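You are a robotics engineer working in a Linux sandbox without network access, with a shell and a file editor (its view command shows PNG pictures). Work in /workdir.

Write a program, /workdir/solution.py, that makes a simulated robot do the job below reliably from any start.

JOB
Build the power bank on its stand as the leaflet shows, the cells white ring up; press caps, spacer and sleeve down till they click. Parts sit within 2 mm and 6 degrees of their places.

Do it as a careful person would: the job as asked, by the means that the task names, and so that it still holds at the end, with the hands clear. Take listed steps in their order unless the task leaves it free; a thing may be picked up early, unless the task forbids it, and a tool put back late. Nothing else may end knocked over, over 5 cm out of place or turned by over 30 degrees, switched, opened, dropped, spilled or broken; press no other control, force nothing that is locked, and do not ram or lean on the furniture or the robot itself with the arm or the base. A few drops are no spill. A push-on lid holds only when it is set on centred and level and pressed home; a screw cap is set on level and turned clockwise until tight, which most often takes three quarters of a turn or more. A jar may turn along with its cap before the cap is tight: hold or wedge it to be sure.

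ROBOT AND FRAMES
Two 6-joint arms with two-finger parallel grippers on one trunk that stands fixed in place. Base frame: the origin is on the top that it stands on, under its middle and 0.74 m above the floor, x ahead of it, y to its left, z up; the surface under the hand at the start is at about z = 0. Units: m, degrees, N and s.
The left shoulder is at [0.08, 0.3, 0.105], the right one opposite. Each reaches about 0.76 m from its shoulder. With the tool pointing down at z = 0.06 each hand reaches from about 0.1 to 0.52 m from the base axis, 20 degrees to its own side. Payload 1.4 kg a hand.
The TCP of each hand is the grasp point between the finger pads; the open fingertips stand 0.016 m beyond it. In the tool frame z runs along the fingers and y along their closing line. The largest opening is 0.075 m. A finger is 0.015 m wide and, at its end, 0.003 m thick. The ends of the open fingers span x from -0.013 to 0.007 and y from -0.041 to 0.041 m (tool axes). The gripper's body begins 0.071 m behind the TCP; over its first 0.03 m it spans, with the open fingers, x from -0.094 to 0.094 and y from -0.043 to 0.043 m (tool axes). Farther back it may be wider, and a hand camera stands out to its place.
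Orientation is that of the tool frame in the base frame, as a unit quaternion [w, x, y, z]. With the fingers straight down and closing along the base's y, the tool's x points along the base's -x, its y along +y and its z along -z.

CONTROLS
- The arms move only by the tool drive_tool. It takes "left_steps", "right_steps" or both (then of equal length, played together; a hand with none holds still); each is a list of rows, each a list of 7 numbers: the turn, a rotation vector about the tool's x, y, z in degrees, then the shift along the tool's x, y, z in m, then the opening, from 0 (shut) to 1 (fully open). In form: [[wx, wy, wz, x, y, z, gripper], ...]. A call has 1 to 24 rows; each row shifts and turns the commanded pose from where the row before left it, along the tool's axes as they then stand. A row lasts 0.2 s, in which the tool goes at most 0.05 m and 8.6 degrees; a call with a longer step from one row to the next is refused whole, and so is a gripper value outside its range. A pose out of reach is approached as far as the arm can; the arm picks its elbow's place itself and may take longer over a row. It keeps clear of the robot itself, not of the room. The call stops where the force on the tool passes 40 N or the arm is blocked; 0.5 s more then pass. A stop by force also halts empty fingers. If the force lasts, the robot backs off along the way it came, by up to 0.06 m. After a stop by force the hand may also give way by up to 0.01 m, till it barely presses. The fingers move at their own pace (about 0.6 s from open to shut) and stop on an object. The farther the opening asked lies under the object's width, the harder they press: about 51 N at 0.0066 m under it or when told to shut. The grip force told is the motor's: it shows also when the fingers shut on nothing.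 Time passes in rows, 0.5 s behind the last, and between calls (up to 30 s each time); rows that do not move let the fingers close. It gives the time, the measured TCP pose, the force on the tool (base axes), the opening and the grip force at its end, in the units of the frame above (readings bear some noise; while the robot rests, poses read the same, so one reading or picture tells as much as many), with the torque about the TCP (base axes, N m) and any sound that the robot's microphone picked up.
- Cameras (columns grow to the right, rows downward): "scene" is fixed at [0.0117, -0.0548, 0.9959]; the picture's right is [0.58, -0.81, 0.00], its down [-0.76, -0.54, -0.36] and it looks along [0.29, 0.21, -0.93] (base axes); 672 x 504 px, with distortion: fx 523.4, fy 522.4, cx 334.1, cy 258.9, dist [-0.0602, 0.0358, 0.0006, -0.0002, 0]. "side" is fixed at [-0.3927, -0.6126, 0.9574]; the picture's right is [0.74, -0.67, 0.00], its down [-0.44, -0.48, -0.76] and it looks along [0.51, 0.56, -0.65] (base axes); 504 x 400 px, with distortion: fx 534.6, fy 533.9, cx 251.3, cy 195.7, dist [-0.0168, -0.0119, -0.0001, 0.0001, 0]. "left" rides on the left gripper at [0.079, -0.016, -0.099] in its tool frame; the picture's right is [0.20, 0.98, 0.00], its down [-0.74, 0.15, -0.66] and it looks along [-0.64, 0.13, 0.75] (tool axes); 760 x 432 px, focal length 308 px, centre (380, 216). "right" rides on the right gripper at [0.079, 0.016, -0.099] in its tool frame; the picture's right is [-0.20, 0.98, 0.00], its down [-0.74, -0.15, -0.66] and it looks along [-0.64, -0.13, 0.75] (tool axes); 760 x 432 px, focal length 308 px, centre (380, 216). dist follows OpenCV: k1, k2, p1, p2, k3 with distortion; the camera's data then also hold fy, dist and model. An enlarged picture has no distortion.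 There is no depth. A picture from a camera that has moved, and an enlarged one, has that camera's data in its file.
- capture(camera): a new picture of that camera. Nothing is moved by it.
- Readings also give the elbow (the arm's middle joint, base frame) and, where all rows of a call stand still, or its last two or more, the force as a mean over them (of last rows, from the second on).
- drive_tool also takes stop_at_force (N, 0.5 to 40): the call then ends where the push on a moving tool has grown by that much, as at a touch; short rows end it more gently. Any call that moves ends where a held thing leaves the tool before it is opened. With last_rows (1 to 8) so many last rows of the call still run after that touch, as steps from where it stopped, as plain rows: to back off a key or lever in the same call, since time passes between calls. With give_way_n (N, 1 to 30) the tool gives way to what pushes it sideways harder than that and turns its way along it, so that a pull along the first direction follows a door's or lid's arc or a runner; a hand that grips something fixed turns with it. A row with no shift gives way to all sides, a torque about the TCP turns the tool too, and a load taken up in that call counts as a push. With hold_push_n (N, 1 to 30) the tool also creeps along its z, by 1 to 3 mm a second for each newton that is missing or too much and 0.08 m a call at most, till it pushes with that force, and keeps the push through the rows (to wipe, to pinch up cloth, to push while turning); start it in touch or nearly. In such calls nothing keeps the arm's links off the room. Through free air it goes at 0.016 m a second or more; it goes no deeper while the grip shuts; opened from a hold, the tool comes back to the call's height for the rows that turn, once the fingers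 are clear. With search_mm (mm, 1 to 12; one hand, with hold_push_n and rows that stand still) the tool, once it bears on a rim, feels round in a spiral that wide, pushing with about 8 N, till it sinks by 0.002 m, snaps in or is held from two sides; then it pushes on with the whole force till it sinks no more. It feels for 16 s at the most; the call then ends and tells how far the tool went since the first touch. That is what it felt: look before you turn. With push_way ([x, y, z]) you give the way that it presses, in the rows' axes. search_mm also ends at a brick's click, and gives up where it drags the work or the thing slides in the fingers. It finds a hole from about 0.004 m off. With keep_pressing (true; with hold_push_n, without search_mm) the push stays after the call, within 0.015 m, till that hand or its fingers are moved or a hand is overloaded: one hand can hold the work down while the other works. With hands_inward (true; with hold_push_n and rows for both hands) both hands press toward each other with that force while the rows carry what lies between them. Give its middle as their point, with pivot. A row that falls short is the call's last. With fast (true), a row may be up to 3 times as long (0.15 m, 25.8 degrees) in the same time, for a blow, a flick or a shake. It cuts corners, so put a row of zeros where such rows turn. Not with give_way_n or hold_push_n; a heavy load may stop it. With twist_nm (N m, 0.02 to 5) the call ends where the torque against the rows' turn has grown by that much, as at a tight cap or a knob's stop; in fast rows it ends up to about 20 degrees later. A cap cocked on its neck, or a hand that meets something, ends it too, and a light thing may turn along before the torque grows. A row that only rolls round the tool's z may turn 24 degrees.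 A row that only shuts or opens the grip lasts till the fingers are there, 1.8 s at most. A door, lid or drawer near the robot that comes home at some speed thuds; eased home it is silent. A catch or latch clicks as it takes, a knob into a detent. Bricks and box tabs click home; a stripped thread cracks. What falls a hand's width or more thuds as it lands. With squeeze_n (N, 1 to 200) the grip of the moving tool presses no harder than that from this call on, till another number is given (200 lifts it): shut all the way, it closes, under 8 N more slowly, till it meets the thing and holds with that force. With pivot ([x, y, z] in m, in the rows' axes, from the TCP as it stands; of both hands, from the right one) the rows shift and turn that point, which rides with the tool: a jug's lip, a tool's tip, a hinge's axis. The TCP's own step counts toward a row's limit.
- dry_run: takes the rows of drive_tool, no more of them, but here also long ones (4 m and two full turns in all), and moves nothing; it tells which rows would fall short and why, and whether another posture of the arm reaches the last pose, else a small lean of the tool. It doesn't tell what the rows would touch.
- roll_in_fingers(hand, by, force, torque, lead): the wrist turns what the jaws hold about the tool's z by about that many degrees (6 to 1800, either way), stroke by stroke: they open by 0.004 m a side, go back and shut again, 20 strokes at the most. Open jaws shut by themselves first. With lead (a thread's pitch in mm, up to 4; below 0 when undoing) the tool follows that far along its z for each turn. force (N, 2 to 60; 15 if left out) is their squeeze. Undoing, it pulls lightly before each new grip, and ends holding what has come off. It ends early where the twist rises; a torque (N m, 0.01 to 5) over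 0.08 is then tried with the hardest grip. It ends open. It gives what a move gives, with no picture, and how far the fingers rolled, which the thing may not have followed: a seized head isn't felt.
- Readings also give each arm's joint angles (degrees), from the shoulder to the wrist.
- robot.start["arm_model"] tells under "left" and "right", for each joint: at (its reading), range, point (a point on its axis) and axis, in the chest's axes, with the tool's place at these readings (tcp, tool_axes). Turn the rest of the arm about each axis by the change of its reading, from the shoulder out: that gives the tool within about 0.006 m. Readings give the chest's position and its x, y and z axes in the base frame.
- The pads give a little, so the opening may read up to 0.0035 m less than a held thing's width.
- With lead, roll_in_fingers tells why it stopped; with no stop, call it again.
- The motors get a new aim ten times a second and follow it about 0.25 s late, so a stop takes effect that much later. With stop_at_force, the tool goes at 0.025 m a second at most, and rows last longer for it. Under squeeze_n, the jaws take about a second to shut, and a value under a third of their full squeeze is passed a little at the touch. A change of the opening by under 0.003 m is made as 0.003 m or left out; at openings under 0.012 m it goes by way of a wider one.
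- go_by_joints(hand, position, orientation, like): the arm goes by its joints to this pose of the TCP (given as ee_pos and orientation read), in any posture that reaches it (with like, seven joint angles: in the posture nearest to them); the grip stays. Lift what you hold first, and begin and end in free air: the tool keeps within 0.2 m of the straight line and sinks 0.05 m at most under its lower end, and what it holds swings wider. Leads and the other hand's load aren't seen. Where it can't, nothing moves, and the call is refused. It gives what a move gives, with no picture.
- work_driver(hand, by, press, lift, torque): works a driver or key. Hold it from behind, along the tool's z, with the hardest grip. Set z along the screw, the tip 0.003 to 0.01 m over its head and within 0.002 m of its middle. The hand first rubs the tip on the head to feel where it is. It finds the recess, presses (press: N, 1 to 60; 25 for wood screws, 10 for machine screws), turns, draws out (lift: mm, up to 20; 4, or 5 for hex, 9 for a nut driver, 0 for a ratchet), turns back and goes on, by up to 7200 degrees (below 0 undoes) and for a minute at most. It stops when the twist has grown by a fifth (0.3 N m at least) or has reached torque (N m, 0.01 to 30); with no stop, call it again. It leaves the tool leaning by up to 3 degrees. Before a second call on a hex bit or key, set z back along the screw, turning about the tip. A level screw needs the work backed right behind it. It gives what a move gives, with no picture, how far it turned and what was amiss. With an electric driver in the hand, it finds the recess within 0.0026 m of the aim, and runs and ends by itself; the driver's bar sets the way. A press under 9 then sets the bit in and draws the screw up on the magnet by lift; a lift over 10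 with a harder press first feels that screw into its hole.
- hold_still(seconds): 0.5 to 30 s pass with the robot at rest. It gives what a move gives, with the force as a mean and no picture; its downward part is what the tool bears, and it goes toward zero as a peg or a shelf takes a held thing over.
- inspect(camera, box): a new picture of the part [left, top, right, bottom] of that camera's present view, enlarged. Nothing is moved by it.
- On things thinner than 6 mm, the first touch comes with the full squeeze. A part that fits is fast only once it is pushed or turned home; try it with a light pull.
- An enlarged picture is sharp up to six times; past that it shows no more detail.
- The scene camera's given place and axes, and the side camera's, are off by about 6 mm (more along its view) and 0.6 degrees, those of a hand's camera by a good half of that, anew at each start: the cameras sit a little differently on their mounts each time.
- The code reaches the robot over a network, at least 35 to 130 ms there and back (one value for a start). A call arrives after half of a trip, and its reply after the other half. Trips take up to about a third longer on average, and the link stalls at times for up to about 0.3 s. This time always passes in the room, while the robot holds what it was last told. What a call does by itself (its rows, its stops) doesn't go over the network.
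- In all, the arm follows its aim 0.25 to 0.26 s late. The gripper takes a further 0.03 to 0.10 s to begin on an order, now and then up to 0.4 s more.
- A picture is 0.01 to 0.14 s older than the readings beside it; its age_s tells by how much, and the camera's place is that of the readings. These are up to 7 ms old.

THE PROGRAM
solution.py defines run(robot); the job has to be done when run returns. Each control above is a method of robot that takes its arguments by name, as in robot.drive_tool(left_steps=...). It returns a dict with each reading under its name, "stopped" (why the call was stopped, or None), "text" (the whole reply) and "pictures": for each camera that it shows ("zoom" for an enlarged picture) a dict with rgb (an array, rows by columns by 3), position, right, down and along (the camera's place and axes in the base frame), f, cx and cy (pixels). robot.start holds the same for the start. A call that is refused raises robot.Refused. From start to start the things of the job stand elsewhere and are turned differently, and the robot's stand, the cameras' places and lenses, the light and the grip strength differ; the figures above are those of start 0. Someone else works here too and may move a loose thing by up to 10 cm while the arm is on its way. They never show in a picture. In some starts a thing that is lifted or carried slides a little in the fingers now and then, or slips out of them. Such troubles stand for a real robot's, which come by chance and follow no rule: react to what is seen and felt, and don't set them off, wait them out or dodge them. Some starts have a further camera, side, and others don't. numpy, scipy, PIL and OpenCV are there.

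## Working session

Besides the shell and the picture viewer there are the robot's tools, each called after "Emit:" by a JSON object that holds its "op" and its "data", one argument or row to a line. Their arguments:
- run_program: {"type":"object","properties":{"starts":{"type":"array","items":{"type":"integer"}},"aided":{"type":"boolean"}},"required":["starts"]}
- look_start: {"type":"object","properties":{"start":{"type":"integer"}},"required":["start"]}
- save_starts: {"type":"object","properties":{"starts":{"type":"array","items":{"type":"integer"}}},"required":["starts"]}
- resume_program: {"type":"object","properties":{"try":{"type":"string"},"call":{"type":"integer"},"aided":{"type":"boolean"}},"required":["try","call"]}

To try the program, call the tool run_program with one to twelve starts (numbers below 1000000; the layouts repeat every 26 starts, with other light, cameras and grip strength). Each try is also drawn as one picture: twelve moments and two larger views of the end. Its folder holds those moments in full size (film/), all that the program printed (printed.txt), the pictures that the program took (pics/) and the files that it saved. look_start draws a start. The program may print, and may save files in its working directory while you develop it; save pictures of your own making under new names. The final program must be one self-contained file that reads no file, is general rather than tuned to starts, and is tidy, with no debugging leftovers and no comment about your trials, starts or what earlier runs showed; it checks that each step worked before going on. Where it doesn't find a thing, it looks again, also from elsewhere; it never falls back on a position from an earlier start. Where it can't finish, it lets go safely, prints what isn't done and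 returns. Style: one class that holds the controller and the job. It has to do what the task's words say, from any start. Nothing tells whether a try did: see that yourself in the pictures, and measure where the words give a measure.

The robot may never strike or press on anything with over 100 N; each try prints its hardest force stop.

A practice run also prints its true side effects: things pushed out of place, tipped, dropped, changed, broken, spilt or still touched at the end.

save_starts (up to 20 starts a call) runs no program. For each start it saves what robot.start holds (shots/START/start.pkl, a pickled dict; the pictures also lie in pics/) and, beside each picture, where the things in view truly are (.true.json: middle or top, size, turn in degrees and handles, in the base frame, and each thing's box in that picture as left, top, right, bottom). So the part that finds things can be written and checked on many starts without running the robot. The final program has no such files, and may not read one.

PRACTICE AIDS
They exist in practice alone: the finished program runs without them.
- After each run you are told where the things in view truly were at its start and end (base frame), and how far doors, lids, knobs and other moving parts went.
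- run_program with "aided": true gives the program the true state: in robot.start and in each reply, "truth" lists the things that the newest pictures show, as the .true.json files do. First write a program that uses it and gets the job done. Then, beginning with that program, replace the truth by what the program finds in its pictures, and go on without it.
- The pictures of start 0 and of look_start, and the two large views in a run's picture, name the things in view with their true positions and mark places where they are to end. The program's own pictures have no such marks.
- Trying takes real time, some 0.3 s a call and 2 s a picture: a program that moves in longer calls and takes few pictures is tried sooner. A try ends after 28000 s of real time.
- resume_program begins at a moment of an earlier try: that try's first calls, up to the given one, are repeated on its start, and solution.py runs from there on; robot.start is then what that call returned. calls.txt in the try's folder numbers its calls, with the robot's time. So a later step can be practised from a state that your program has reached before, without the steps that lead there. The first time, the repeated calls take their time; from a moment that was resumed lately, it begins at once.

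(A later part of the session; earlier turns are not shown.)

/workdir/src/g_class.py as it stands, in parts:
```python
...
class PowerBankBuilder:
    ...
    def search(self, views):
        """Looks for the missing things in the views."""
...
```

```bash
cd /workdir; cat src/h_plan.py; sed -n 268,296p src/i_handle.py; cat runs/*/printed.txt | grep -i "^plate" | sed 's/stopped in row.*://' | sort | uniq -c | sort -rn | head; grep -l "plate is not home" runs/*/printed.txt
```

```text
    # ------------------------------------------------------------ choosing grips

    def joint_costs(self, hand, X, rise):
        """How near to its limits the arm comes as it lowers the tool to the poses X from so much higher."""
        q = np.array([inverse(hand.base, shift(z=z) @ X) for z in {0, rise}]) - hand.error.sum(0)
        room, elbow = slack(q).min(0), np.nan_to_num(q[..., 2]).min(0)
        costs = 50 * (room < 2.5 * DEG) + excess(9 * DEG - room, 4 * DEG) + excess(-35 * DEG - elbow, 10 * DEG)
        costs += excess(-np.sign(hand.base[1]) * np.nan_to_num(q[0, ..., 0]) - 92 * DEG, 7 * DEG)
        for Y in (Y for name, Y in self.failures if name == hand.name):
            costs += 6 * np.exp(-np.sum(((X - Y) / [0.3, 0.3, 0.3, 0.03]) ** 2, (-1, -2)))
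        return costs

    def strain(self, X, rise):
        """For each hand, how awkward it is to work at the poses X."""
        lowest = (X[..., 2, :3] @ HAND_CORNERS.T).min(-1) + X[..., 2, 3]
        shared = (np.arccos(np.clip(-X[..., 2, 2], -1, 1)) / (22 * DEG)) ** 2 + excess(0.012 - lowest, 0.002)
        radii = [np.linalg.norm(X[..., :2, 3] - hand.base[:2], axis=-1) for hand in self.hands]
        return np.array([shared + self.joint_costs(hand, X, rise) + excess(0.17 - r, 0.04) + excess(r - 0.33, 0.12)
                         for hand, r in zip(self.hands, radii)])

    def crowding(self, X, rise, costs, near, widths):
        """The costs of the tool poses X, raised for the lack of room round the hand when it is so wide open."""
        limit = min(150, costs.min() + 50)
        for hand, cost in zip(self.hands, costs):
            usable = cost < limit
            for width in np.unique(np.broadcast_to(widths, cost.shape)[usable]):
                these = usable & (widths == width)
                q = np.stack([inverse(hand.base, shift(z=z) @ X[these]) for z in {0, rise}]) - hand.error.sum(0)
                room = self.clearance(hand, q, near, width).min(0)
                cost[these] += excess(0.004 - room, 0.004) + excess(-room, 0.002)
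            cost[~usable] += 300
        return costs

    def free_seats(self, part):
        """The seats that a kind of part has still to fill, each both ways round."""
        filled = [t.seat[0, 3] for t in self.built(part.kind)]
        return np.array([seat @ flip for seat in part.seats if seat[0, 3] not in filled for flip in FLIPS])

    def seat_costs(self, thing):
        """The free seats, and their costs by hand and grip. A row fills toward the camera."""
        part, seats = thing.part, self.free_seats(thing.part)
        filled = np.array([t.seat[0, 3] for t in self.built(part.kind)])
        X = self.pose(self.stand) @ seats[:, None] @ part.grips[part.fitting]
        costs = np.full((2, len(seats), len(part.grips)), np.inf)
        costs[..., part.fitting] = self.crowding(X, part.lead, self.strain(X, part.lead + 0.012),
                                                 self.built() + [thing], part.widths[part.fitting])
        for k, seat in enumerate(seats):
            ahead = -seat[0, 0] * (filled - seat[0, 3]) > 0
            behind = -seat[0, 0] * (seats[::2, 0, 3] - seat[0, 3]) < 0
            costs[:, k] += (3 * ahead.any() + behind.sum()) * (part.kind == 'cell')
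        return seats, costs

    def table_room(self, thing, places, floor=0.0):
        """How much bare table the thing has round it at each of the poses."""
        outline = placed(places, load_balls(np.eye(4), thing.shape))
        outline[..., 2] = floor + 0.005
        bare = distance_transform_edt(~self.cards) * GRID
        room = np.minimum(room_distance(self.room(), outline), room_distance(bare[..., None], outline))
        room = np.minimum(room, mount_distance(outline) - 0.025)
        for other in self.others(thing):
            margin = 0.01 * (other.shape.high[2] > 0.05 or other is self.stand and not floor)
            room = np.minimum(room, self.distance(other, outline) - margin)
        return room.min(1)

    def free_spots(self, thing, rests):
        """Poses for the thing on the bare table, the place of each, and a cost for tightness and detour."""
        points = FEET[::5, ::5].reshape(-1, 3)
        points = points[(points[:, 0] > 0.1) & (points[:, 0] < 0.44) & (np.abs(points[:, 1] - 0.12) < 0.45)]
        places = np.array([shift(*point) @ rest for point in points for rest in rests])
        room = self.table_room(thing, places)
        poses = [(k, places[k] @ T) for k in np.flatnonzero(room > 0.012) for T in symmetries(thing.kind, places[k])]
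        if not poses:
            raise Trouble(f'there is no room to set the {thing.kind} down')
        owners = np.array([k for k, _ in poses], int)
        detour = sum(np.linalg.norm(places[:, :2, 3] - self.pose(end)[:2, 3], axis=1) for end in (thing, self.stand))
        return np.array([X for _, X in poses]), owners, excess(0.04 - room[owners], 0.012) + 4 * detour[owners]

    def pinching(self, thing, X):
        """For each grip, the cost of fingertips that would close on something under the thing, or come down on it."""
        def depth(widths, back):
            middle = X[..., :3, 3] + X[..., :3, 2] * (TIP - back)
            tips = middle + np.multiply.outer([-0.5, 0.5], X[..., :3, 1] * widths[:, None])
            return -np.min([self.distance(other, tips) for other in self.others(thing)], (0, 1))

        closed, opened = depth(thing.part.widths, 0), depth(thing.part.widths + 0.021, 4 * MM)
        return np.minimum(excess(closed, 0.5 * MM), 20) + np.minimum(excess(opened, 0.5 * MM), 30)

    def pick_costs(self, thing, poses, skews):
        """How awkward it is to pick the thing up, by hand, pose of the thing, skew of the fingers and grip.
        A thin edge that lies right on its floor only stays in the fingers when it is taken at its middle."""
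        part, top = thing.part, apply(self.pose(thing), thing.shape.corners)[:, 2].max()
        X = poses[:, None, None] @ part.grips @ SKEWS[:skews, None]
        costs = self.strain(X, 0.025) + part.costs + SKEW_COSTS[:skews, None] + self.pinching(thing, X)
        costs += excess(self.floor(thing) - MM - tip_height(X, part.widths), MM)
        costs += excess(tip_height(X, -part.widths) + 3 * MM - top, 0.5 * MM)
        if self.flush(thing) and self.pose(thing)[2, 2] > 0.7:
            costs += (part.widths > 0.015) * (10 * part.costs + (X[..., 2, 0] / 0.15) ** 2)
        near = [thing] + self.built() * (thing.parent is self.stand)
        return self.crowding(X, 0.025, costs, near, part.widths + 0.014)

    def flush(self, thing):
        """Whether a thing's edge hardly stands up from its floor."""
        edge = apply(self.pose(thing), thing.shape.bodies[0][0])[:, 2].max()
        return edge < self.floor(thing) + 4.5 * MM and thing.shape.high[0] > 0.02

    def plan(self, thing, reluctance=0):
        """How to pick a thing up, all that follows counted in: hand, turn of its axes, grip, the skew of the
        fingers, and the seat if it can go straight there. The reluctance is an extra cost of any detour."""
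        part, turns = thing.part, symmetries(thing.kind, self.pose(thing))
        seats, sets = self.seat_costs(thing)
        direct = sets.min(1)
        for skews in (1, 1 if thing.kind == 'cell' else len(SKEWS)):
            picks = self.pick_costs(thing, self.pose(thing) @ turns, skews)
            straight = picks[:, :, 0] + direct[:, None]
            if straight.min() < 9:
                break
        onward = np.full_like(direct, PASSING + direct.min())
        if straight.min() > 9:
            upright = part.upright
            relays = self.relays(thing, part.grips[upright], picks.min((1, 2))[:, upright], direct[:, upright])[1]
            onward[:, upright] = np.minimum(onward[:, upright], relays.min(1))
        total = picks + onward[:, None, None] + reluctance
        total[:, :, 0] = np.minimum(total[:, :, 0], straight)
        h, t, s, k = np.unravel_index(total.argmin(), total.shape)
        fumbles = sum(self.distance(thing, X[:3, 3]) < 0.025 for _, X in self.failures)
        return Record(thing=thing, hand=self.hands[h], turn=turns[t], grip=part.grips[k], width=part.widths[k],
                      skew=SKEWS[s], cost=total.min(), effort=picks[h, t, s, k] + 6 * fumbles,
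                      seat=seats[sets[h, :, k].argmin()] if straight.min() == total.min() else None)

    def rake_starts(self, thing, way):
        """Poses of the closed fingers for raking the thing along the way, and what their slant costs. They
        go behind the thing, but onto the middle of the plate, which is too flat to be pushed by its edge."""
        X, starts, fingers = self.pose(thing), RAKES.copy(), placed(RAKES, CLOSED_FINGERS)
        if thing.kind == 'plate':
            starts[:, :3, 3] += apply(X, thing.shape.middle)
            return starts, 10 * (1 + starts[:, 2, 2])
        corners, floor = apply(X, thing.shape.corners), self.floor(thing)
        middle = apply(X, thing.shape.middle) * [1, 1, 0] + EZ * floor
        ahead = np.where(fingers[..., 2] + floor < corners[:, 2].max() + 2 * MM, fingers @ way, -1).max(1)
        starts[:, :3, 3] += middle + np.outer(((corners - middle) @ way).min() - ahead - 5 * MM, way)
        return starts, (ahead / 0.01) ** 2 + 40 * (1 - (unit(RAKES[:, :2, 1]) @ way[:2]) ** 2)

    def way_out(self, thing, limit):
        """The best way, if one costs less than the limit, to rake a low thing with the closed fingers to where it
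        is easy to grip however it then is turned: the hand, its pose at the thing, and the shift."""
        X, floor, best = self.pose(thing), self.floor(thing), None
        heights, middle = apply(X, thing.shape.corners)[:, 2] - floor, apply(X, thing.shape.middle) * [1, 1, 0]
        if heights.min() > 3 * MM or heights.max() > 0.03:
            return None
        for way in (rot(EZ * a * DEG) @ EX for a in range(0, 360, 15)):
            starts, slant = self.rake_starts(thing, way)
            costs = self.crowding(starts, 0.03, self.strain(starts, 0.03) + slant, [thing], 2 * MM)
            chosen = np.argsort(costs.min(0))[:20]
            for length in (0.025, 0.06, 0.1, 0.14)[not floor:]:
                path = np.array([frame(p=way * along) for along in np.linspace(0, length, 6)])
                passes, room = path[1:, None] @ starts[chosen], self.table_room(thing, path @ X, floor)
                tight = excess(min(room[0], 0.008) - room.min(), 3 * MM) + excess(0.04 - room[-1], 0.015)
                total = costs[:, chosen] + tight + 15 * length
                if total.min() < limit:
                    ends = np.array([flat(*middle + way * length, a * DEG) @ frame(p=-middle) @ X
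                                     for a in range(0, 360, 45)])
                    total += self.pick_costs(thing, ends, 1).min((0, 2, 3)).reshape(2, -1).min(0).clip(0, 40).mean()
                    total += self.crowding(passes, 0.03, self.strain(passes, 0.03) / 2, [thing], 2 * MM).max(1)
                if total.min() < limit:
                    h, k = np.unravel_index(total.argmin(), total.shape)
                    limit, best = total.min(), (self.hands[h], inv(X) @ starts[chosen[k]], path[-1])
        self.note('WAYOUT', thing, limit / 1000, best and best[0].name, best and best[2][:3, 3])
        return best

    def relays(self, thing, grips, picks, direct):
        """Spots at which the thing may change hands or grips, up to twice, and the cost from there on by hand
        and grip. The room round the hand is only worked out for the places that would be chosen."""
        rests = [turn(EZ, a * DEG) for a in range(0, 1 if thing.kind == 'cell' else 180, 30)]
        if self.pose(thing)[2, 2] < 0.7 and thing.kind in ('cell', 'dust cap'):
            rests += [turn(EZ, a * DEG) @ thing.part.rests[1] for a in range(0, 360, 30)]
        spots, owners, tight = self.free_spots(thing, rests)
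        X = spots[:, None] @ grips
        costs, checked = self.strain(X, 0.025), set()
        for _ in range(25):
            onward = direct
            for _ in range(2):
                resting = np.full(owners.max() + 1, np.inf)
                np.minimum.at(resting, owners, (costs + onward[:, None]).min((0, 2)))
                relays = costs + (resting[owners] + tight + 6)[:, None]
                onward = np.minimum(direct, relays.min(1))
            place = owners[(relays + picks[:, None]).min((0, 2)).argmin()]
            if place in checked:
                break
            checked.add(place)
            here = owners == place
            costs[:, here] = self.crowding(X[here], 0.025, costs[:, here], [thing], thing.part.widths.max() + 0.014)
        return spots, relays

    def resting_spot(self, hand):
        """Where to stand the held thing so that it can be fetched again, and the cost of that detour."""
        thing, upright, h = hand.held, hand.held.part.upright, int(hand is self.hands[1])
        grips = np.vstack([thing.part.grips[upright], [inv(thing.pose)]])
        picks, direct = np.full((2, 2, len(grips)), np.inf)
        picks[h, -1], direct[:, :-1] = 0, self.seat_costs(thing)[1].min(1)[:, upright]
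        spots, relays = self.relays(thing, grips, picks, direct)
        return spots[relays[h, :, -1].argmin()], relays[h, :, -1].min() - direct.min()

    def easy_spot(self, hand):
        """Where to lay the held thing down whichever way up the hand can, though upright is best."""
        thing = hand.held
        rests = [np.eye(4), resting(thing.kind, EX, 180)] + thing.part.rests[1:] * (thing.kind != 'sleeve')
        rests = [turn(EZ, a * DEG) @ rest for a in range(0, 360, 30) for rest in rests]
        spots, _, tight = self.free_spots(thing, rests)
        X = spots @ inv(thing.pose)
        costs = self.strain(X, 0.025) + tight + 10 * (1 - spots[:, 2, 2])
        costs[int(hand is self.hands[0])] = np.inf
        return spots[self.crowding(X, 0.025, costs, [thing], self.width(hand) + 0.014).min(0).argmin()]

    def meeting(self, giver):
        """The giver's pose in the air at which the other hand can take the held thing from above, and that
        hand's grip and width."""
        thing, part, taker = giver.held, giver.held.part, self.mate(giver)
        turns = symmetries(thing.kind, np.eye(4))
        grips = (turns[:, None] @ part.grips[part.upright] @ shift(z=0.1 * thing.shape.high[0])).reshape(-1, 4, 4)
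        widths, extras = (np.tile(values[part.upright], len(turns)) for values in (part.widths, part.costs))
        theirs, costs = hand_balls(giver, self.width(giver)), []
        for grip, width in zip(grips, widths):
            ours = np.vstack([hand_balls(taker, width + wider) for wider in (0, 0.012, 0.024)])
            apart = np.linalg.norm(placed(thing.pose @ grip, ours)[:, None] - theirs[:, :3], axis=-1)
            gap = (apart - ours[:, 3:].sum(1)[:, None] - theirs[:, 3:].sum(1)).min()
            costs.append(excess(0.008 - gap, 0.003) + excess(-gap, MM) + excess(tilt_of(grip @ DOWN), 15 * DEG))
        costs = extras + costs
        chosen = np.argsort(costs)[:40]
        X = MEETINGS[:, None] @ thing.pose @ grips[chosen]
        costs = costs[chosen] + self.joint_costs(giver, MEETINGS, 0)[:, None] + np.maximum(
            self.joint_costs(taker, X, 0), self.joint_costs(taker, X @ shift(z=-0.07), 0))
        best = np.unravel_index(np.argsort(costs, None)[:3000], costs.shape)
        for hand, poses in ((giver, MEETINGS[best[0]]), (taker, X[best])):
            q = inverse(hand.base, poses) - hand.error.sum(0)
            room = self.clearance(hand, q, width=OPEN)
            costs[best] += excess(0.03 - room, 0.01) + excess(-room, 0.002) + np.sum(np.nan_to_num(q) ** 2, 1)
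        m, k = (index[costs[best].argmin()] for index in best)
        self.note('meeting', MEETINGS[m][:3, 3], costs[m, k] / 1000, grips[chosen[k]][:3, 3])
        if costs[m, k] > 60:
            raise Trouble(f'the {thing.kind} cannot change hands')
        return MEETINGS[m], grips[chosen[k]], widths[chosen[k]]

    def hook_costs(self, sleeve, X):
        """By hand, dip and pinch, the cost of hooking the top end of the sleeve as it lies at pose X."""
        costs = np.maximum(self.strain(X @ BEFORE, 0.03), self.strain(X @ TIPPED, 0.02)) + HOOK_COSTS
        for poses in (X @ BEFORE, X @ HOOKED):
            costs = self.crowding(poses, 0.02, costs, [sleeve], 0.034)
        return costs

    def turning_spot(self, hand, pinch):
        """Where and with which dip to lay down the sleeve, pinched at its foot, so that its top can be hooked."""
        sleeve, h = hand.held, int(hand is self.hands[1])
        spots, _, tight = self.free_spots(sleeve, [turn(EZ, a * DEG) @ sleeve.part.rests[1] for a in range(0, 360, 30)])
        here = self.strain(spots[:, None] @ ENDS[1] @ HOOKED[:, pinch], 0.06)[h] + HOOK_COSTS[:, pinch]
        there = self.strain(spots[:, None] @ HOOKED[1], 0.06) + HOOK_COSTS[1]
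        options = []
        for k in np.argsort(here.min(1) + there.min((0, 2)) + tight)[:16]:
            costs = self.hook_costs(sleeve, spots[k] @ ENDS[1])[h, :, pinch]
            options.append((costs.min() + self.hook_costs(sleeve, spots[k]).min() + tight[k], k, costs.argmin()))
        _, k, dip = min(options)
        self.note('turning', spots[k][:3, 3], min(options)[0] / 1000)
        return spots[k], dip

        self.hook(hand, sleeve, ENDS[other_end], dip, pinch)
        if other_end:
            spot, dip = self.turning_spot(hand, pinch)
            self.lay_down(hand, spot, ENDS[1], dip, pinch)
        else:
            self.set_aside(hand)

    # ------------------------------------------------------------ fitting

    def guides(self, thing):
        """The built parts that show the thing's place: of the cells, the two that are nearest to it."""
        cells = sorted(self.built('cell'), key=lambda t: np.linalg.norm(self.relative(t, thing)[0][:2, 3]))
        groups = [cells[:2] if kind == 'cell' else self.built(kind) for kind in thing.part.guides]
        return [t for group in groups for t in group if t is not thing]

    def place_of(self, thing, seat, height=0.0):
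        """The thing's pose at a height over its seat, going by where the part that takes it really sits."""
        base = self.built(thing.part.guides[0])[0]
        origin, stand = self.pose(base) @ inv(base.seat), self.pose(self.stand)
        axes = stand @ turn(EZ, yaw_of(inv(stand) @ origin)) @ seat
        entry = frame(axes[:3, :3], apply(origin, seat[:3, 3] + EZ * thing.part.lead))
        return entry @ shift(z=height - thing.part.lead)

    def misfit(self, thing, seat):
        """How far the thing is off its seat: sideways at its worse end, in height, and in tilt."""
        miss = offset(self.place_of(thing, seat), self.pose(thing))
        self.note('misfit', thing, miss)
        return sideways(miss, thing.shape), miss[2], np.linalg.norm(miss[3:5])

     24 plate: the plate does not go in
     23 plate: the plate was not gripped well
     19 plate: the left arm was stopped:  the held thing left the tool; the commanded pose is now the measured one
     13 plate: the left fingers have landed on something
     10 plate: no plate is in sight
      8 plate: injected drop
      3 plate: the plate sits badly in the fingers
      2 plate the plate was not gripped well
      1 plate: the stand is not in sight
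      1 plate: the plate is not home
runs/060_start149/printed.txt
```

```bash
cd /workdir; grep -c "plate does not go in" runs/*/printed.txt | grep -v ":0"; cat dev/sol_caps.py; for s in 148 150 151 153 154 155 130 131 132 133; do echo "== $s"; awk '/fitted top cap/{p=1} p' runs/060_start$s/log.txt | grep "TROUBLE\|width\|LOST\|IDENT" | sed 's/TROUBLE the dust cap/T/; s/width dust cap/w/; s/^[0-9]* //; s/was not gripped well/NG/; s/is not home/NH/' | tr '\n' ';' | cut -c1-900; echo; done
```

```text
runs/032_start10/printed.txt:8
runs/032_start3/printed.txt:8
runs/032_start7/printed.txt:8
import sys; sys.path.insert(0,'/workdir/dev')
from dbg import *
class Caps(Dev):
    def build(s): s.snap('survey'); s.cycles=0; super().build()
    def check(s,hand,thing,seat):
        r=super().check(hand,thing,seat)
        if thing.kind=='dust cap':
            s.cycles+=1; LOG('CYCLE',r)
            return r and s.cycles%4==0
        return r
def run(robot):
    Caps(robot).run()
== 148
w 11.10;T NH;w 28.50;T NG;w 11.10;T NH;w 11.20;T NH;w 11.10;w 11.10;T NH;w 28.50;T NG;w 11.10;T NH;w 19.40;w 11.30;T NH;w 19.20;w 10.90;

== 150
w 10.90;T NH;w 28.50;T NG;w 28.50;T NG;w 28.50;T NG;w 28.50;T NG;w 11.20;T does not go in;w 19.20;w 11.20;T NH;w 11.20;T NH;w 28.50;T NG;w 28.50;T NG;w 11.20;w 10.90;T NH;w 28.50;T NG;w 19.20;w 11.20;T NH;w 19.20;w 10.90;T NH;w 19.20;w 11.20;

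== 151
w 11.00;T NH;w 11.00;T NH;w 11.40;T NH;w 11.40;w 28.50;T NG;w 28.50;T NG;w 19.40;w 11.00;T NH;w 28.50;T NG;w 19.40;w 11.00;T NH;w 19.40;w 11.00;T NH;w 19.40;w 11.00;

== 153
w 10.80;T NH;w 11.40;T NH;w 11.20;T NH;w 11.20;w 11.20;T NH;w 11.10;T NH;w 28.50;T NG;w 28.50;T NG;w 28.50;T NG;w 11.20;T NH;w 11.10;

== 154
w 10.90;T NH;LOST dust cap [379 34 111];T is not where it was;IDENT False;w 11.10;w 11.10;T NH;IDENT True;w 11.10;T NH;w 28.60;T NG;w 11.10;LOST dust cap [379 35 110];T is not where it was;IDENT False;IDENT False;IDENT False;TROUBLE no dust cap is in sight;IDENT False;IDENT False;IDENT False;IDENT False;IDENT False;TROUBLE no dust cap is in sight;IDENT False;IDENT False;IDENT False;IDENT False;IDENT False;TROUBLE no dust cap is in sight;IDENT True;w 5.80;w 19.20;w 10.60;T NH;w 11.20;T NH;w 28.30;LOST dust cap [380 33 108];T NG;

== 155
w 11.00;T NH;w 11.00;T NH;w 11.00;T NH;w 11.20;w 11.20;T NH;w 11.20;T NH;w 11.20;T NH;w 28.60;T NG;w 28.60;T NG;w 11.20;

== 130
w 11.00;T NH;w 11.50;T does not go in;w 11.00;T NH;w 11.30;T NH;w 11.30;w 19.10;LOST dust cap [144 124 50];TROUBLE the left arm was stopped: stopped in row 22 (left hand): the held thing left the tool; the commanded pose is now the measured one;IDENT True;w 19.00;w 11.20;T NH;w 11.20;T NH;w 11.00;T NH;w 11.00;T NH;w 28.60;LOST dust cap [303 114 109];T NG;IDENT True;w 11.00;T NH;w 19.30;w 11.00;T NH;w 19.30;w 11.00;T does not go in;w 11.00;T NH;w 19.30;w 11.00;

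== 131
w 10.90;T NH;w 10.90;T NH;w 11.20;T NH;w 28.40;T NG;w 28.60;T NG;w 11.30;w 11.10;T NH;w 11.10;T NH;w 11.10;T NH;w 11.50;

== 132
w 19.00;w 10.90;T NH;w 10.90;T NH;w 28.60;T NG;w 19.30;w 11.20;T NH;w 19.30;TROUBLE the left arm would meet the robot;w 19.30;w 10.90;w 10.90;w 10.90;T NH;w 11.20;T NH;w 28.60;T NG;w 19.30;w 10.90;T NH;w 18.80;w 11.20;

== 133
w 10.90;T NH;w 11.20;T NH;w 10.90;T NH;w 11.20;w 11.20;T NH;w 28.30;T NG;w 28.30;T NG;w 10.90;T NH;w 11.20;T NH;w 28.30;T NG;w 19.20;LOST dust cap [350 132 5];T is not where it was set down;IDENT True;w 10.50;
```

```bash
cd /workdir; export OMP_NUM_THREADS=1; grep -n "LOST\|IDENT\|identify\|rough" runs/060_start154/log.txt | tail -62 | head -24 | cut -c1-260; cat dev/cv.py; ls runs/060_start154/state_close*
```

```text
1112:529 LOST dust cap [379 34 111]
1121:542 rough dust cap [405 45 6]
1153:548 identify dust cap 19:7/48 160:10/39 5:0/31 174:15/44 122:0/25 57:0/26 0r:0/0 59r:0/0 59r:0/0 90r:0/0 90r:0/0 180r:0/0 0r:6/42 170:11/40 9:0/33 167:15/45 12:0/21
1154:548 IDENT False
1234:612 rough dust cap [408 46 6]
1264:620 identify dust cap 23:22/67 156:7/57 44:16/38 135:0/0 35:0/0 144:0/0 0r:0/0 59r:0/0 59r:0/0 90r:0/0 90r:0/0 180r:0/0 0r:0/29 44:16/38 135:14/38 35:35/78 144:34/84
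1267:620 IDENT True
1441:736 LOST dust cap [379 35 110]
1453:761 rough dust cap [407 46 7]
1481:768 identify dust cap 2:0/36 177:5/53 15:0/33 164:0/26 33:0/0 146:0/0 0r:0/0 59r:0/0 59r:0/0 90r:0/0 90r:0/0 180r:0/0 0r:0/31 0:0/36 179:0/24 160:1/51 19:0/36
1482:768 IDENT False
1492:782 rough dust cap [509 -68 29]
1535:789 identify dust cap 93:0/30 86:0/37 94:0/32 85:0/20 143:0/30 36:0/29 0r:0/22 59r:0/10 59r:0/8 90r:0/17 90r:0/17 180r:0/17 89:0/34 90:0/32 178:0/31 1:0/21
1536:789 IDENT False
1544:802 rough dust cap [507 157 36]
1586:809 identify dust cap 108:0/32 71:0/22 35:0/22 144:0/20 34:0/19 145:0/22 0r:0/26 59r:0/24 59r:0/27 90r:0/15 90r:0/24 180r:0/15 89:0/13 90:0/25 177:0/28 2:0/25
1587:809 IDENT False
1622:866 rough dust cap [403 44 13]
1654:872 identify dust cap 17:0/32 162:0/28 131:38/84 48:6/56 36:0/31 143:4/45 0r:0/0 59r:0/0 59r:0/0 90r:0/0 90r:0/0 180r:0/0 0r:5/48 54:3/53 125:37/80 129:12/26 50:0/0
1655:872 IDENT False
1663:885 rough dust cap [383 32 107]
1691:891 identify dust cap 14:8/56 165:23/68 14:16/60 165:40/74 45:0/0 134:0/0 0r:0/0 59r:0/0 59r:0/0 90r:0/0 90r:0/0 180r:0/0 0r:2/47 161:24/70 18:0/38 173:33/70 6:0/49
1692:891 IDENT False
1700:904 rough dust cap [495 -49 44]
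from mock import *
# cv.py state : wide and close views with the votes
b=Dev.load(None,sys.argv[1]); k,poses,u=b.extra; t=b.things[k]; t.pose=None
ims=[]
for v,(c,eye,votes) in zip(b.views,b.sights(b.views,t)):
    im=np.clip(c.image*.9,0,255).astype(np.uint8)[...,::-1].copy()
    cs,_=cv2.findContours((votes>0).astype(np.uint8),cv2.RETR_LIST,cv2.CHAIN_APPROX_NONE); cv2.drawContours(im,cs,-1,(0,0,255),1)
    for p in pixels(c,apply(inv(eye)@poses[0],t.shape.corners)).astype(int): cv2.circle(im,tuple(p.clip(-9999,9999).tolist()),1,(0,255,255),-1)
    if im.shape[0]>500:
        m=pixels(c,apply(inv(eye)@poses[0],t.shape.middle)).astype(int); x,y=np.clip(m-[380,216],0,np.array(im.shape[1::-1])-[760,432]); im=im[y:y+432,x:x+760]
    ims.append(cv2.resize(im,(700,398)))
sel=eval(sys.argv[2]) if len(sys.argv)>2 else [0,1,2,3]
ims=[ims[i] for i in sel]
cv2.imwrite('v/a.png',np.vstack([np.hstack(ims[i:i+2]) for i in range(0,len(ims),2)]))
runs/060_start154/state_close1003.pkl
runs/060_start154/state_close1022.pkl
runs/060_start154/state_close1042.pkl
runs/060_start154/state_close1050.pkl
runs/060_start154/state_close1071.pkl
runs/060_start154/state_close1134.pkl
runs/060_start154/state_close548.pkl
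runs/060_start154/state_close620.pkl
runs/060_start154/state_close768.pkl
runs/060_start154/state_close789.pkl
runs/060_start154/state_close809.pkl
runs/060_start154/state_close872.pkl
runs/060_start154/state_close891.pkl
runs/060_start154/state_close913.pkl
runs/060_start154/state_close921.pkl
runs/060_start154/state_close954.pkl
```

```bash
cd /workdir; export OMP_NUM_THREADS=1; python3 dev/cv.py runs/060_start154/state_close768.pkl "[2,3]"; cp v/a.png /tmp/a1.png; python3 dev/cv.py runs/060_start154/state_close891.pkl "[2,3]"; cp v/a.png /tmp/a2.png;  python3 dev/cv.py runs/060_start154/state_close548.pkl "[2,3]"; python3 -c "
import cv2,numpy as np
cv2.imwrite('/workdir/v/a.png',np.vstack([cv2.imread(f) for f in ('/workdir/v/a.png','/tmp/a1.png','/tmp/a2.png')]))"; sed -n 1095,1112p runs/060_start154/log.txt | cut -c1-160;  sed -n 1428,1441p runs/060_start154/log.txt | cut -c1-160
```

```text
513 observe dust cap left f530 OK m0.81 s1.00 [1.3 -0.5 2.6 0.4 -2.4 -3.3]
513 misfit dust cap [1.2 -0.5 3.7 0.3 -1.8 -3.3] F []
CYCLE False
513 fitted dust cap False 0
513 TROUBLE the dust cap is not home
513 route left 0.0 [-51 25 -18 0 -8 13 0 -8 13]
515    mv l 32 t834 d [50.8 -32.8 30.9 2.7 -11.9 -101.3] miss [0.10 -0.52 -0.24 0.46 0.10 0.20] F [1.0 0.3 1.3]
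527 observe stand scene f1619 OK m0.95 s0.72 [-2.1 0.6 0.6 -0.0 -0.2 0.2]
527 observe holder scene f1619 OK m0.61 s1.00 [0.5 -0.8 0.9 0.1 0.1 -0.1]
527 observe holder scene f1619 OK m0.74 s1.00 [0.4 -1.1 0.8 -0.0 0.1 -0.2]
527 observe dust cap scene f1619 OK m1.00 s1.00 [0.0 -0.5 -0.1 0.0 -0.0 -0.0]
SNAP search527 527
527 PLAN dust cap [379 34 106] tilt 2 left w12 skew [0 0] tip [0 0 6] lean 18 roll -0 cost 3.5 seat -26/1
527 route left 0.0 [0 -9 12 -41 30 -37 -41 30 -37]
528    mv l 13 t839 d [-41.0 39.1 -49.3 3.0 13.9 -65.4] miss [-0.08 0.10 -0.12 -0.10 0.23 -0.20] F [-1.7 2.4 -1.5]
529 observe dust cap left f307 NO m0.41 s0.88 [1.0 -0.8 0.0 0.2 0.3 -0.7]
529 observe dust cap left f307 NO None
529 LOST dust cap [379 34 111]
729 press 36.00 14.10 125.11
731    mv l 6 t1116 d [0.0 0.1 -6.9 6.8 -0.0 0.0] miss [-0.15 -0.07 0.82 -0.44 0.01 0.05] F [-2.2 2.3 -1.3]
732 fitted dust cap True 1
   TRUE dust cap [26.0 -0.6 108.0] [0.104, 0.113] yaw 0.0 tilt 0
   TRUE dust cap [-27.3 0.1 113.0] [0.102, 0.124] yaw -8.0 tilt 122
SNAP dustcap1 732
732 PLAN dust cap [376 37 107] tilt 39 right w12 skew [0 0] tip [0 0 7] lean 2 roll 29 cost 12.2 seat -26/1
732 route left 0.0 [-46 24 -17 0 -8 13 0 -8 13]
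734    mv l 32 t1124 d [45.6 -32.6 29.6 9.1 -17.9 -106.3] miss [0.30 -0.32 0.06 0.36 -0.20 0.30] F [0.4 -0.6 0.9]
734 route right 0.0 [-61 -10 13 31 29 -29 31 29 -29]
735    mv r 23 t1130 d [92.1 38.3 -42.0 -11.5 22.1 33.3] miss [-0.07 0.24 -0.35 0.07 -0.06 -0.10] F [-2.7 -1.9 -2.2]
736 observe dust cap right f307 NO None
736 observe dust cap right f307 NO None
736 LOST dust cap [379 35 110]
```

View /workdir/v/a.png

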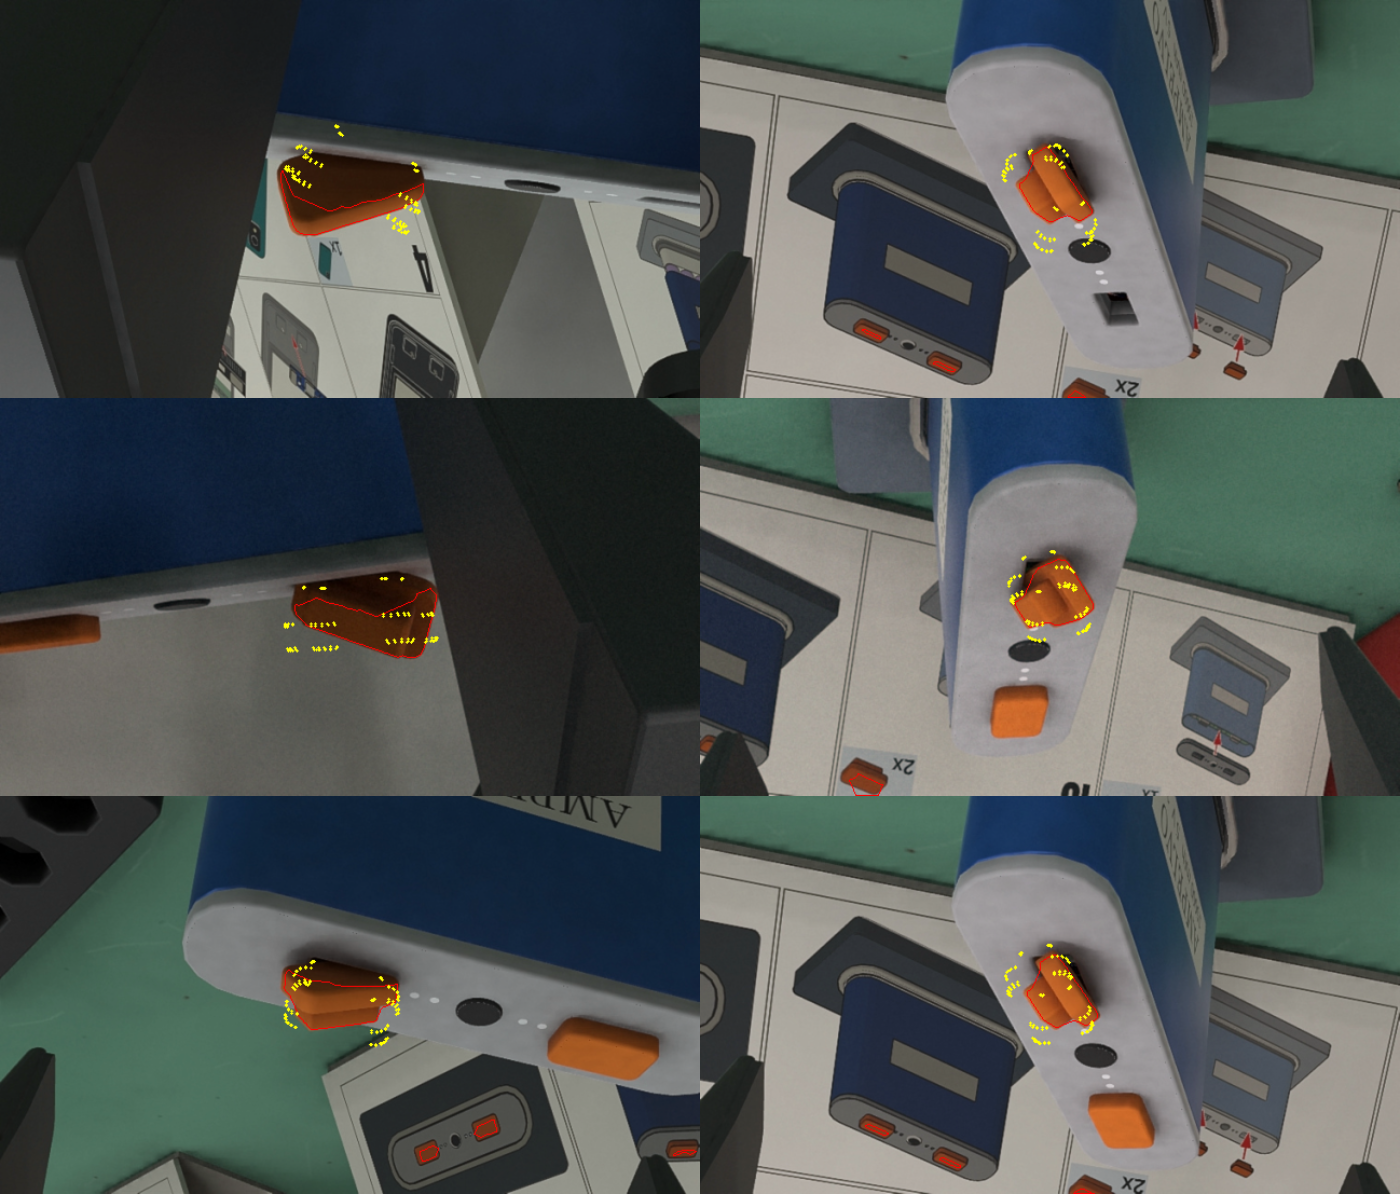

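```bash
cd /workdir; export OMP_NUM_THREADS=1; sed -n 1066,1096p runs/060_start154/log.txt | cut -c1-160; python3 dev/show.py 060_start154 507,510,513,529 "cols=2,gamma=.8"
```

```text
498 width dust cap 10.90
499    mv l 6 t809 d [0.0 -1.4 -3.6 5.0 0.0 0.0] miss [0.10 0.06 -0.25 0.39 0.10 0.10] F [-0.1 0.9 -1.4]
499 route left 0.0 [-70 33 -10 -52 36 -40 -52 36 -40]
500    mv l 10 t811 d [17.7 2.2 -29.8 20.1 0.2 16.6] miss [-0.01 0.19 -0.67 0.20 0.11 -0.10] F [-2.0 3.0 -2.2]
501 observe dust cap left f1230 OK m1.00 s0.46 [0.2 0.2 -2.0 0.4 -4.9 0.1]
502 observe top cap left f307 OK m0.99 s0.75 [-1.3 0.5 -1.1 0.0 -0.0 0.6]
502 observe sleeve left f307 OK m0.97 s0.15 [0.1 0.1 -0.1 0.1 -0.0 -0.0]
503    mv l 21 t816 d [1.0 -12.4 26.7 -11.2 3.7 -0.3] miss [0.15 -0.12 0.03 0.00 -0.26 0.22] F [-0.6 0.5 0.0]
504 observe dust cap left f506 OK m0.71 s0.47 [-0.7 -0.3 -0.6 0.1 -0.3 -0.0]
504 observe dust cap left f506 OK m1.00 s0.44 [0.2 0.1 -3.8 0.1 -0.7 -0.1]
504 observe top cap left f506 OK m0.91 s0.67 [-0.0 -1.5 -1.8 -0.4 -0.2 -0.0]
504 observe sleeve left f506 NO None
504 align dust cap [-0.34 1.16 0.00 0.71 0.49 -0.15] 1.22
505    mv l 13 t820 d [0.0 -0.4 0.0 0.4 0.0 0.5] miss [0.00 -0.13 -0.10 0.03 0.00 -0.04] F [-0.6 0.4 -0.1]
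506 observe dust cap left f516 OK m1.00 s0.45 [0.5 0.1 -0.8 -0.0 -1.9 -0.0]
506 observe top cap left f516 OK m0.90 s0.69 [-0.0 0.6 1.1 0.2 0.0 -0.0]
506 observe sleeve left f516 NO None
506 align dust cap [0.39 -0.37 0.00 0.25 -0.77 -0.62] 0.60
507    mv l 8 t822 d [0.0 1.7 0.0 0.0 0.0 0.0] miss [-0.10 -0.11 0.10 0.00 0.00 -0.10] F [-1.4 1.8 0.6]
507 misfit dust cap [1.1 -0.5 1.5 -0.2 -0.9 -0.6] F [0.6]
508 misfit dust cap [0.4 -0.4 0.7 -0.4 -0.9 -0.6] F [0.7]
509 observe dust cap left f494 OK m1.00 s0.47 [-0.2 0.0 0.4 -0.1 1.5 -0.0]
509 observe top cap left f494 OK m0.68 s0.64 [0.3 -0.3 -0.2 -0.1 -0.1 -0.0]
509 observe sleeve left f494 NO None
509 misfit dust cap [-0.1 -0.1 1.2 -0.4 0.5 -0.6] F [0.7]
512    mv l 5 t826 d [-0.0 0.5 -5.3 4.8 0.0 -0.0] miss [-0.09 -0.39 0.72 -0.53 -0.00 0.01] F [-1.4 2.9 -0.7]
513 observe top cap left f530 OK m0.66 s0.68 [0.8 0.8 -0.1 0.1 -0.1 -0.1]
513 observe sleeve left f530 NO None
513 observe dust cap left f530 OK m0.70 s1.00 [2.1 -0.3 -0.2 2.0 -0.1 -2.0]
513 observe dust cap left f530 OK m0.81 s1.00 [1.3 -0.5 2.6 0.4 -2.4 -3.3]
513 misfit dust cap [1.2 -0.5 3.7 0.3 -1.8 -3.3] F []Traceback (most recent call last):
  File "/workdir/dev/show.py", line 25, in <module>
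    a=sys.argv; show(a[1],[int(x) for x in a[2].split(',')],**eval('dict(%s)'%(a[3] if len(a)>3 else '')))
                ~~~~^^^^^^^^^^^^^^^^^^^^^^^^^^^^^^^^^^^^^^^^^^^^^^^^^^^^^^^^^^^^^^^^^^^^^^^^^^^^^^^^^^^^^^
  File "/workdir/dev/show.py", line 16, in show
    L=[o for o in O if o['n']==n and o['kind'] in MODELS]; v=oview(L[0]); L=[o for o in L if o['id']==L[0]['id']]
                                                                   ~^^^
IndexError: list index out of range
```

```bash
cd /workdir; export OMP_NUM_THREADS=1; python3 dev/show.py 060_start154 506,509,513,529 "cols=2,gamma=.8,k=1.3"
```

```text
(no output)
```

View /workdir/v/a.png

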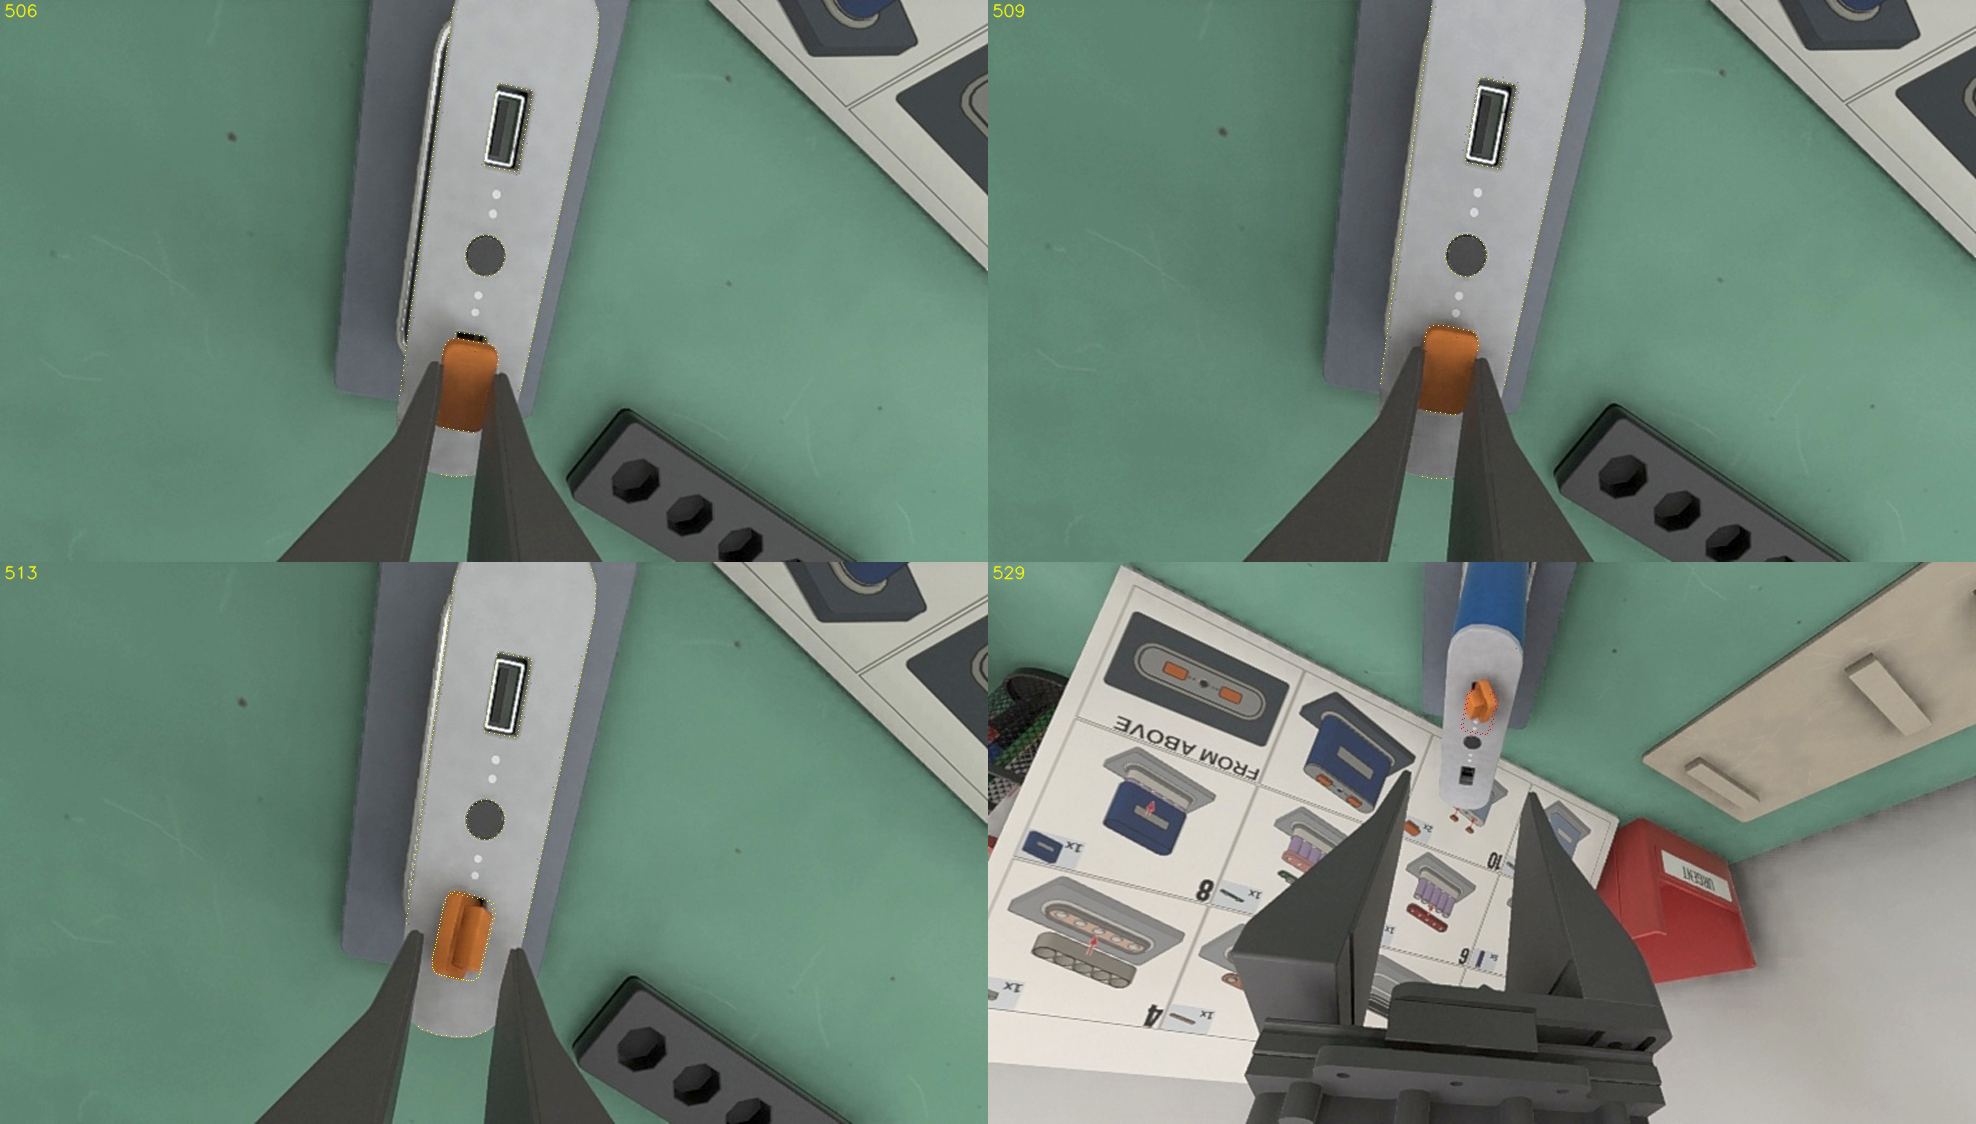

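```bash
cd /workdir; cat > /tmp/st2.py <<'E'
import re,glob,numpy as np
rows=[]
for f in sorted(glob.glob('/workdir/runs/05[0-9]*/log.txt')+glob.glob('/workdir/runs/060*/log.txt')):
    L=open(f).read().split('\n'); held=None
    for i,l in enumerate(L):
        m=re.match(r'(\d+) misfit dust cap \[(.*?)\] F \[(.*)\]',l)
        if m and m[3]: held=(int(m[1]),[float(x) for x in m[2].split()],float(m[3]),i)
        elif held and (m or 'not where it was let go' in l) and int(l.split()[0])-held[0]<=5:
            mv=[x for x in L[held[3]:i] if ' mv ' in x]
            d=re.search(r'd \[(.*?)\] miss \[(.*?)\]',mv[-1]) if mv else None
            after=[float(x) for x in m[2].split()] if m else [9]*6
            ob=[x for x in L[held[3]:i] if 'observe dust' in x]
            rows.append((f.split('/')[-2],held[0],held[1],held[2],after,d and d[1],d and d[2],ob[-1].split()[6] if ob else '')); held=None
print(len(rows))
H=np.array([r[2][2] for r in rows]); A=np.array([r[4][2] for r in rows])
for lo,hi in ((-3,0),(0,.5),(.5,1),(1,1.5),(1.5,2),(2,2.5),(2.5,3),(3,9)):
    k=(H>=lo)&(H<hi)
    if k.any(): print(lo,hi,k.sum(),'after pct',np.percentile(A[k],[5,50,95]).round(1),'bad',(A[k]>2.9).sum(),'F',np.median([r[3] for r,kk in zip(rows,k) if kk]))
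for r in rows:
    if r[4][2]>2.9: print(r)
E
python3 /tmp/st2.py
```

```text
177
-3 0 7 after pct [-0.6  0.5  0.5] bad 0 F 4.6
0 0.5 8 after pct [0.2 0.4 0.8] bad 0 F 2.7
0.5 1 38 after pct [-0.3  0.5  0.9] bad 0 F 2.6
1 1.5 22 after pct [-0.4  0.6  1. ] bad 1 F 1.4
1.5 2 26 after pct [-0.2  0.6  1.1] bad 0 F 2.1
2 2.5 33 after pct [-0.2  0.6  1.5] bad 1 F 2.0
2.5 3 37 after pct [-0.2  0.7  3. ] bad 2 F 2.3
3 9 6 after pct [0.4 1.2 2.4] bad 0 F 1.9
('056_start126', 777, [0.1, 0.1, 2.8, -2.6, 1.2, 1.4], 5.1, [9, 9, 9, 9, 9, 9], '-1.5 -5.0 -2.4 1.3 1.5 -2.1', '0.01 -0.19 -0.24 -0.20 0.09 -0.20', 'NO')
('059_start137', 414, [0.2, 0.5, 2.1, -0.5, 0.5, -1.1], 2.0, [9, 9, 9, 9, 9, 9], '0.0 0.3 -5.5 5.2 0.0 0.0', '-0.03 -0.17 0.50 -0.43 -0.00 -0.03', 'NO')
('059_start146', 420, [-0.2, 0.0, 2.7, -0.2, 0.3, -1.3], 2.2, [0.2, -0.1, 3.7, 0.6, -2.3, 0.2], '-0.0 0.2 -6.0 5.8 -0.0 -0.0', '0.04 -0.09 0.08 -0.19 0.00 0.04', 'OK')
('060_start154', 509, [-0.1, -0.1, 1.2, -0.4, 0.5, -0.6], 0.7, [1.2, -0.5, 3.7, 0.3, -1.8, -3.3], '-0.0 0.5 -5.3 4.8 0.0 -0.0', '-0.09 -0.39 0.72 -0.53 -0.00 0.01', 'OK')
```

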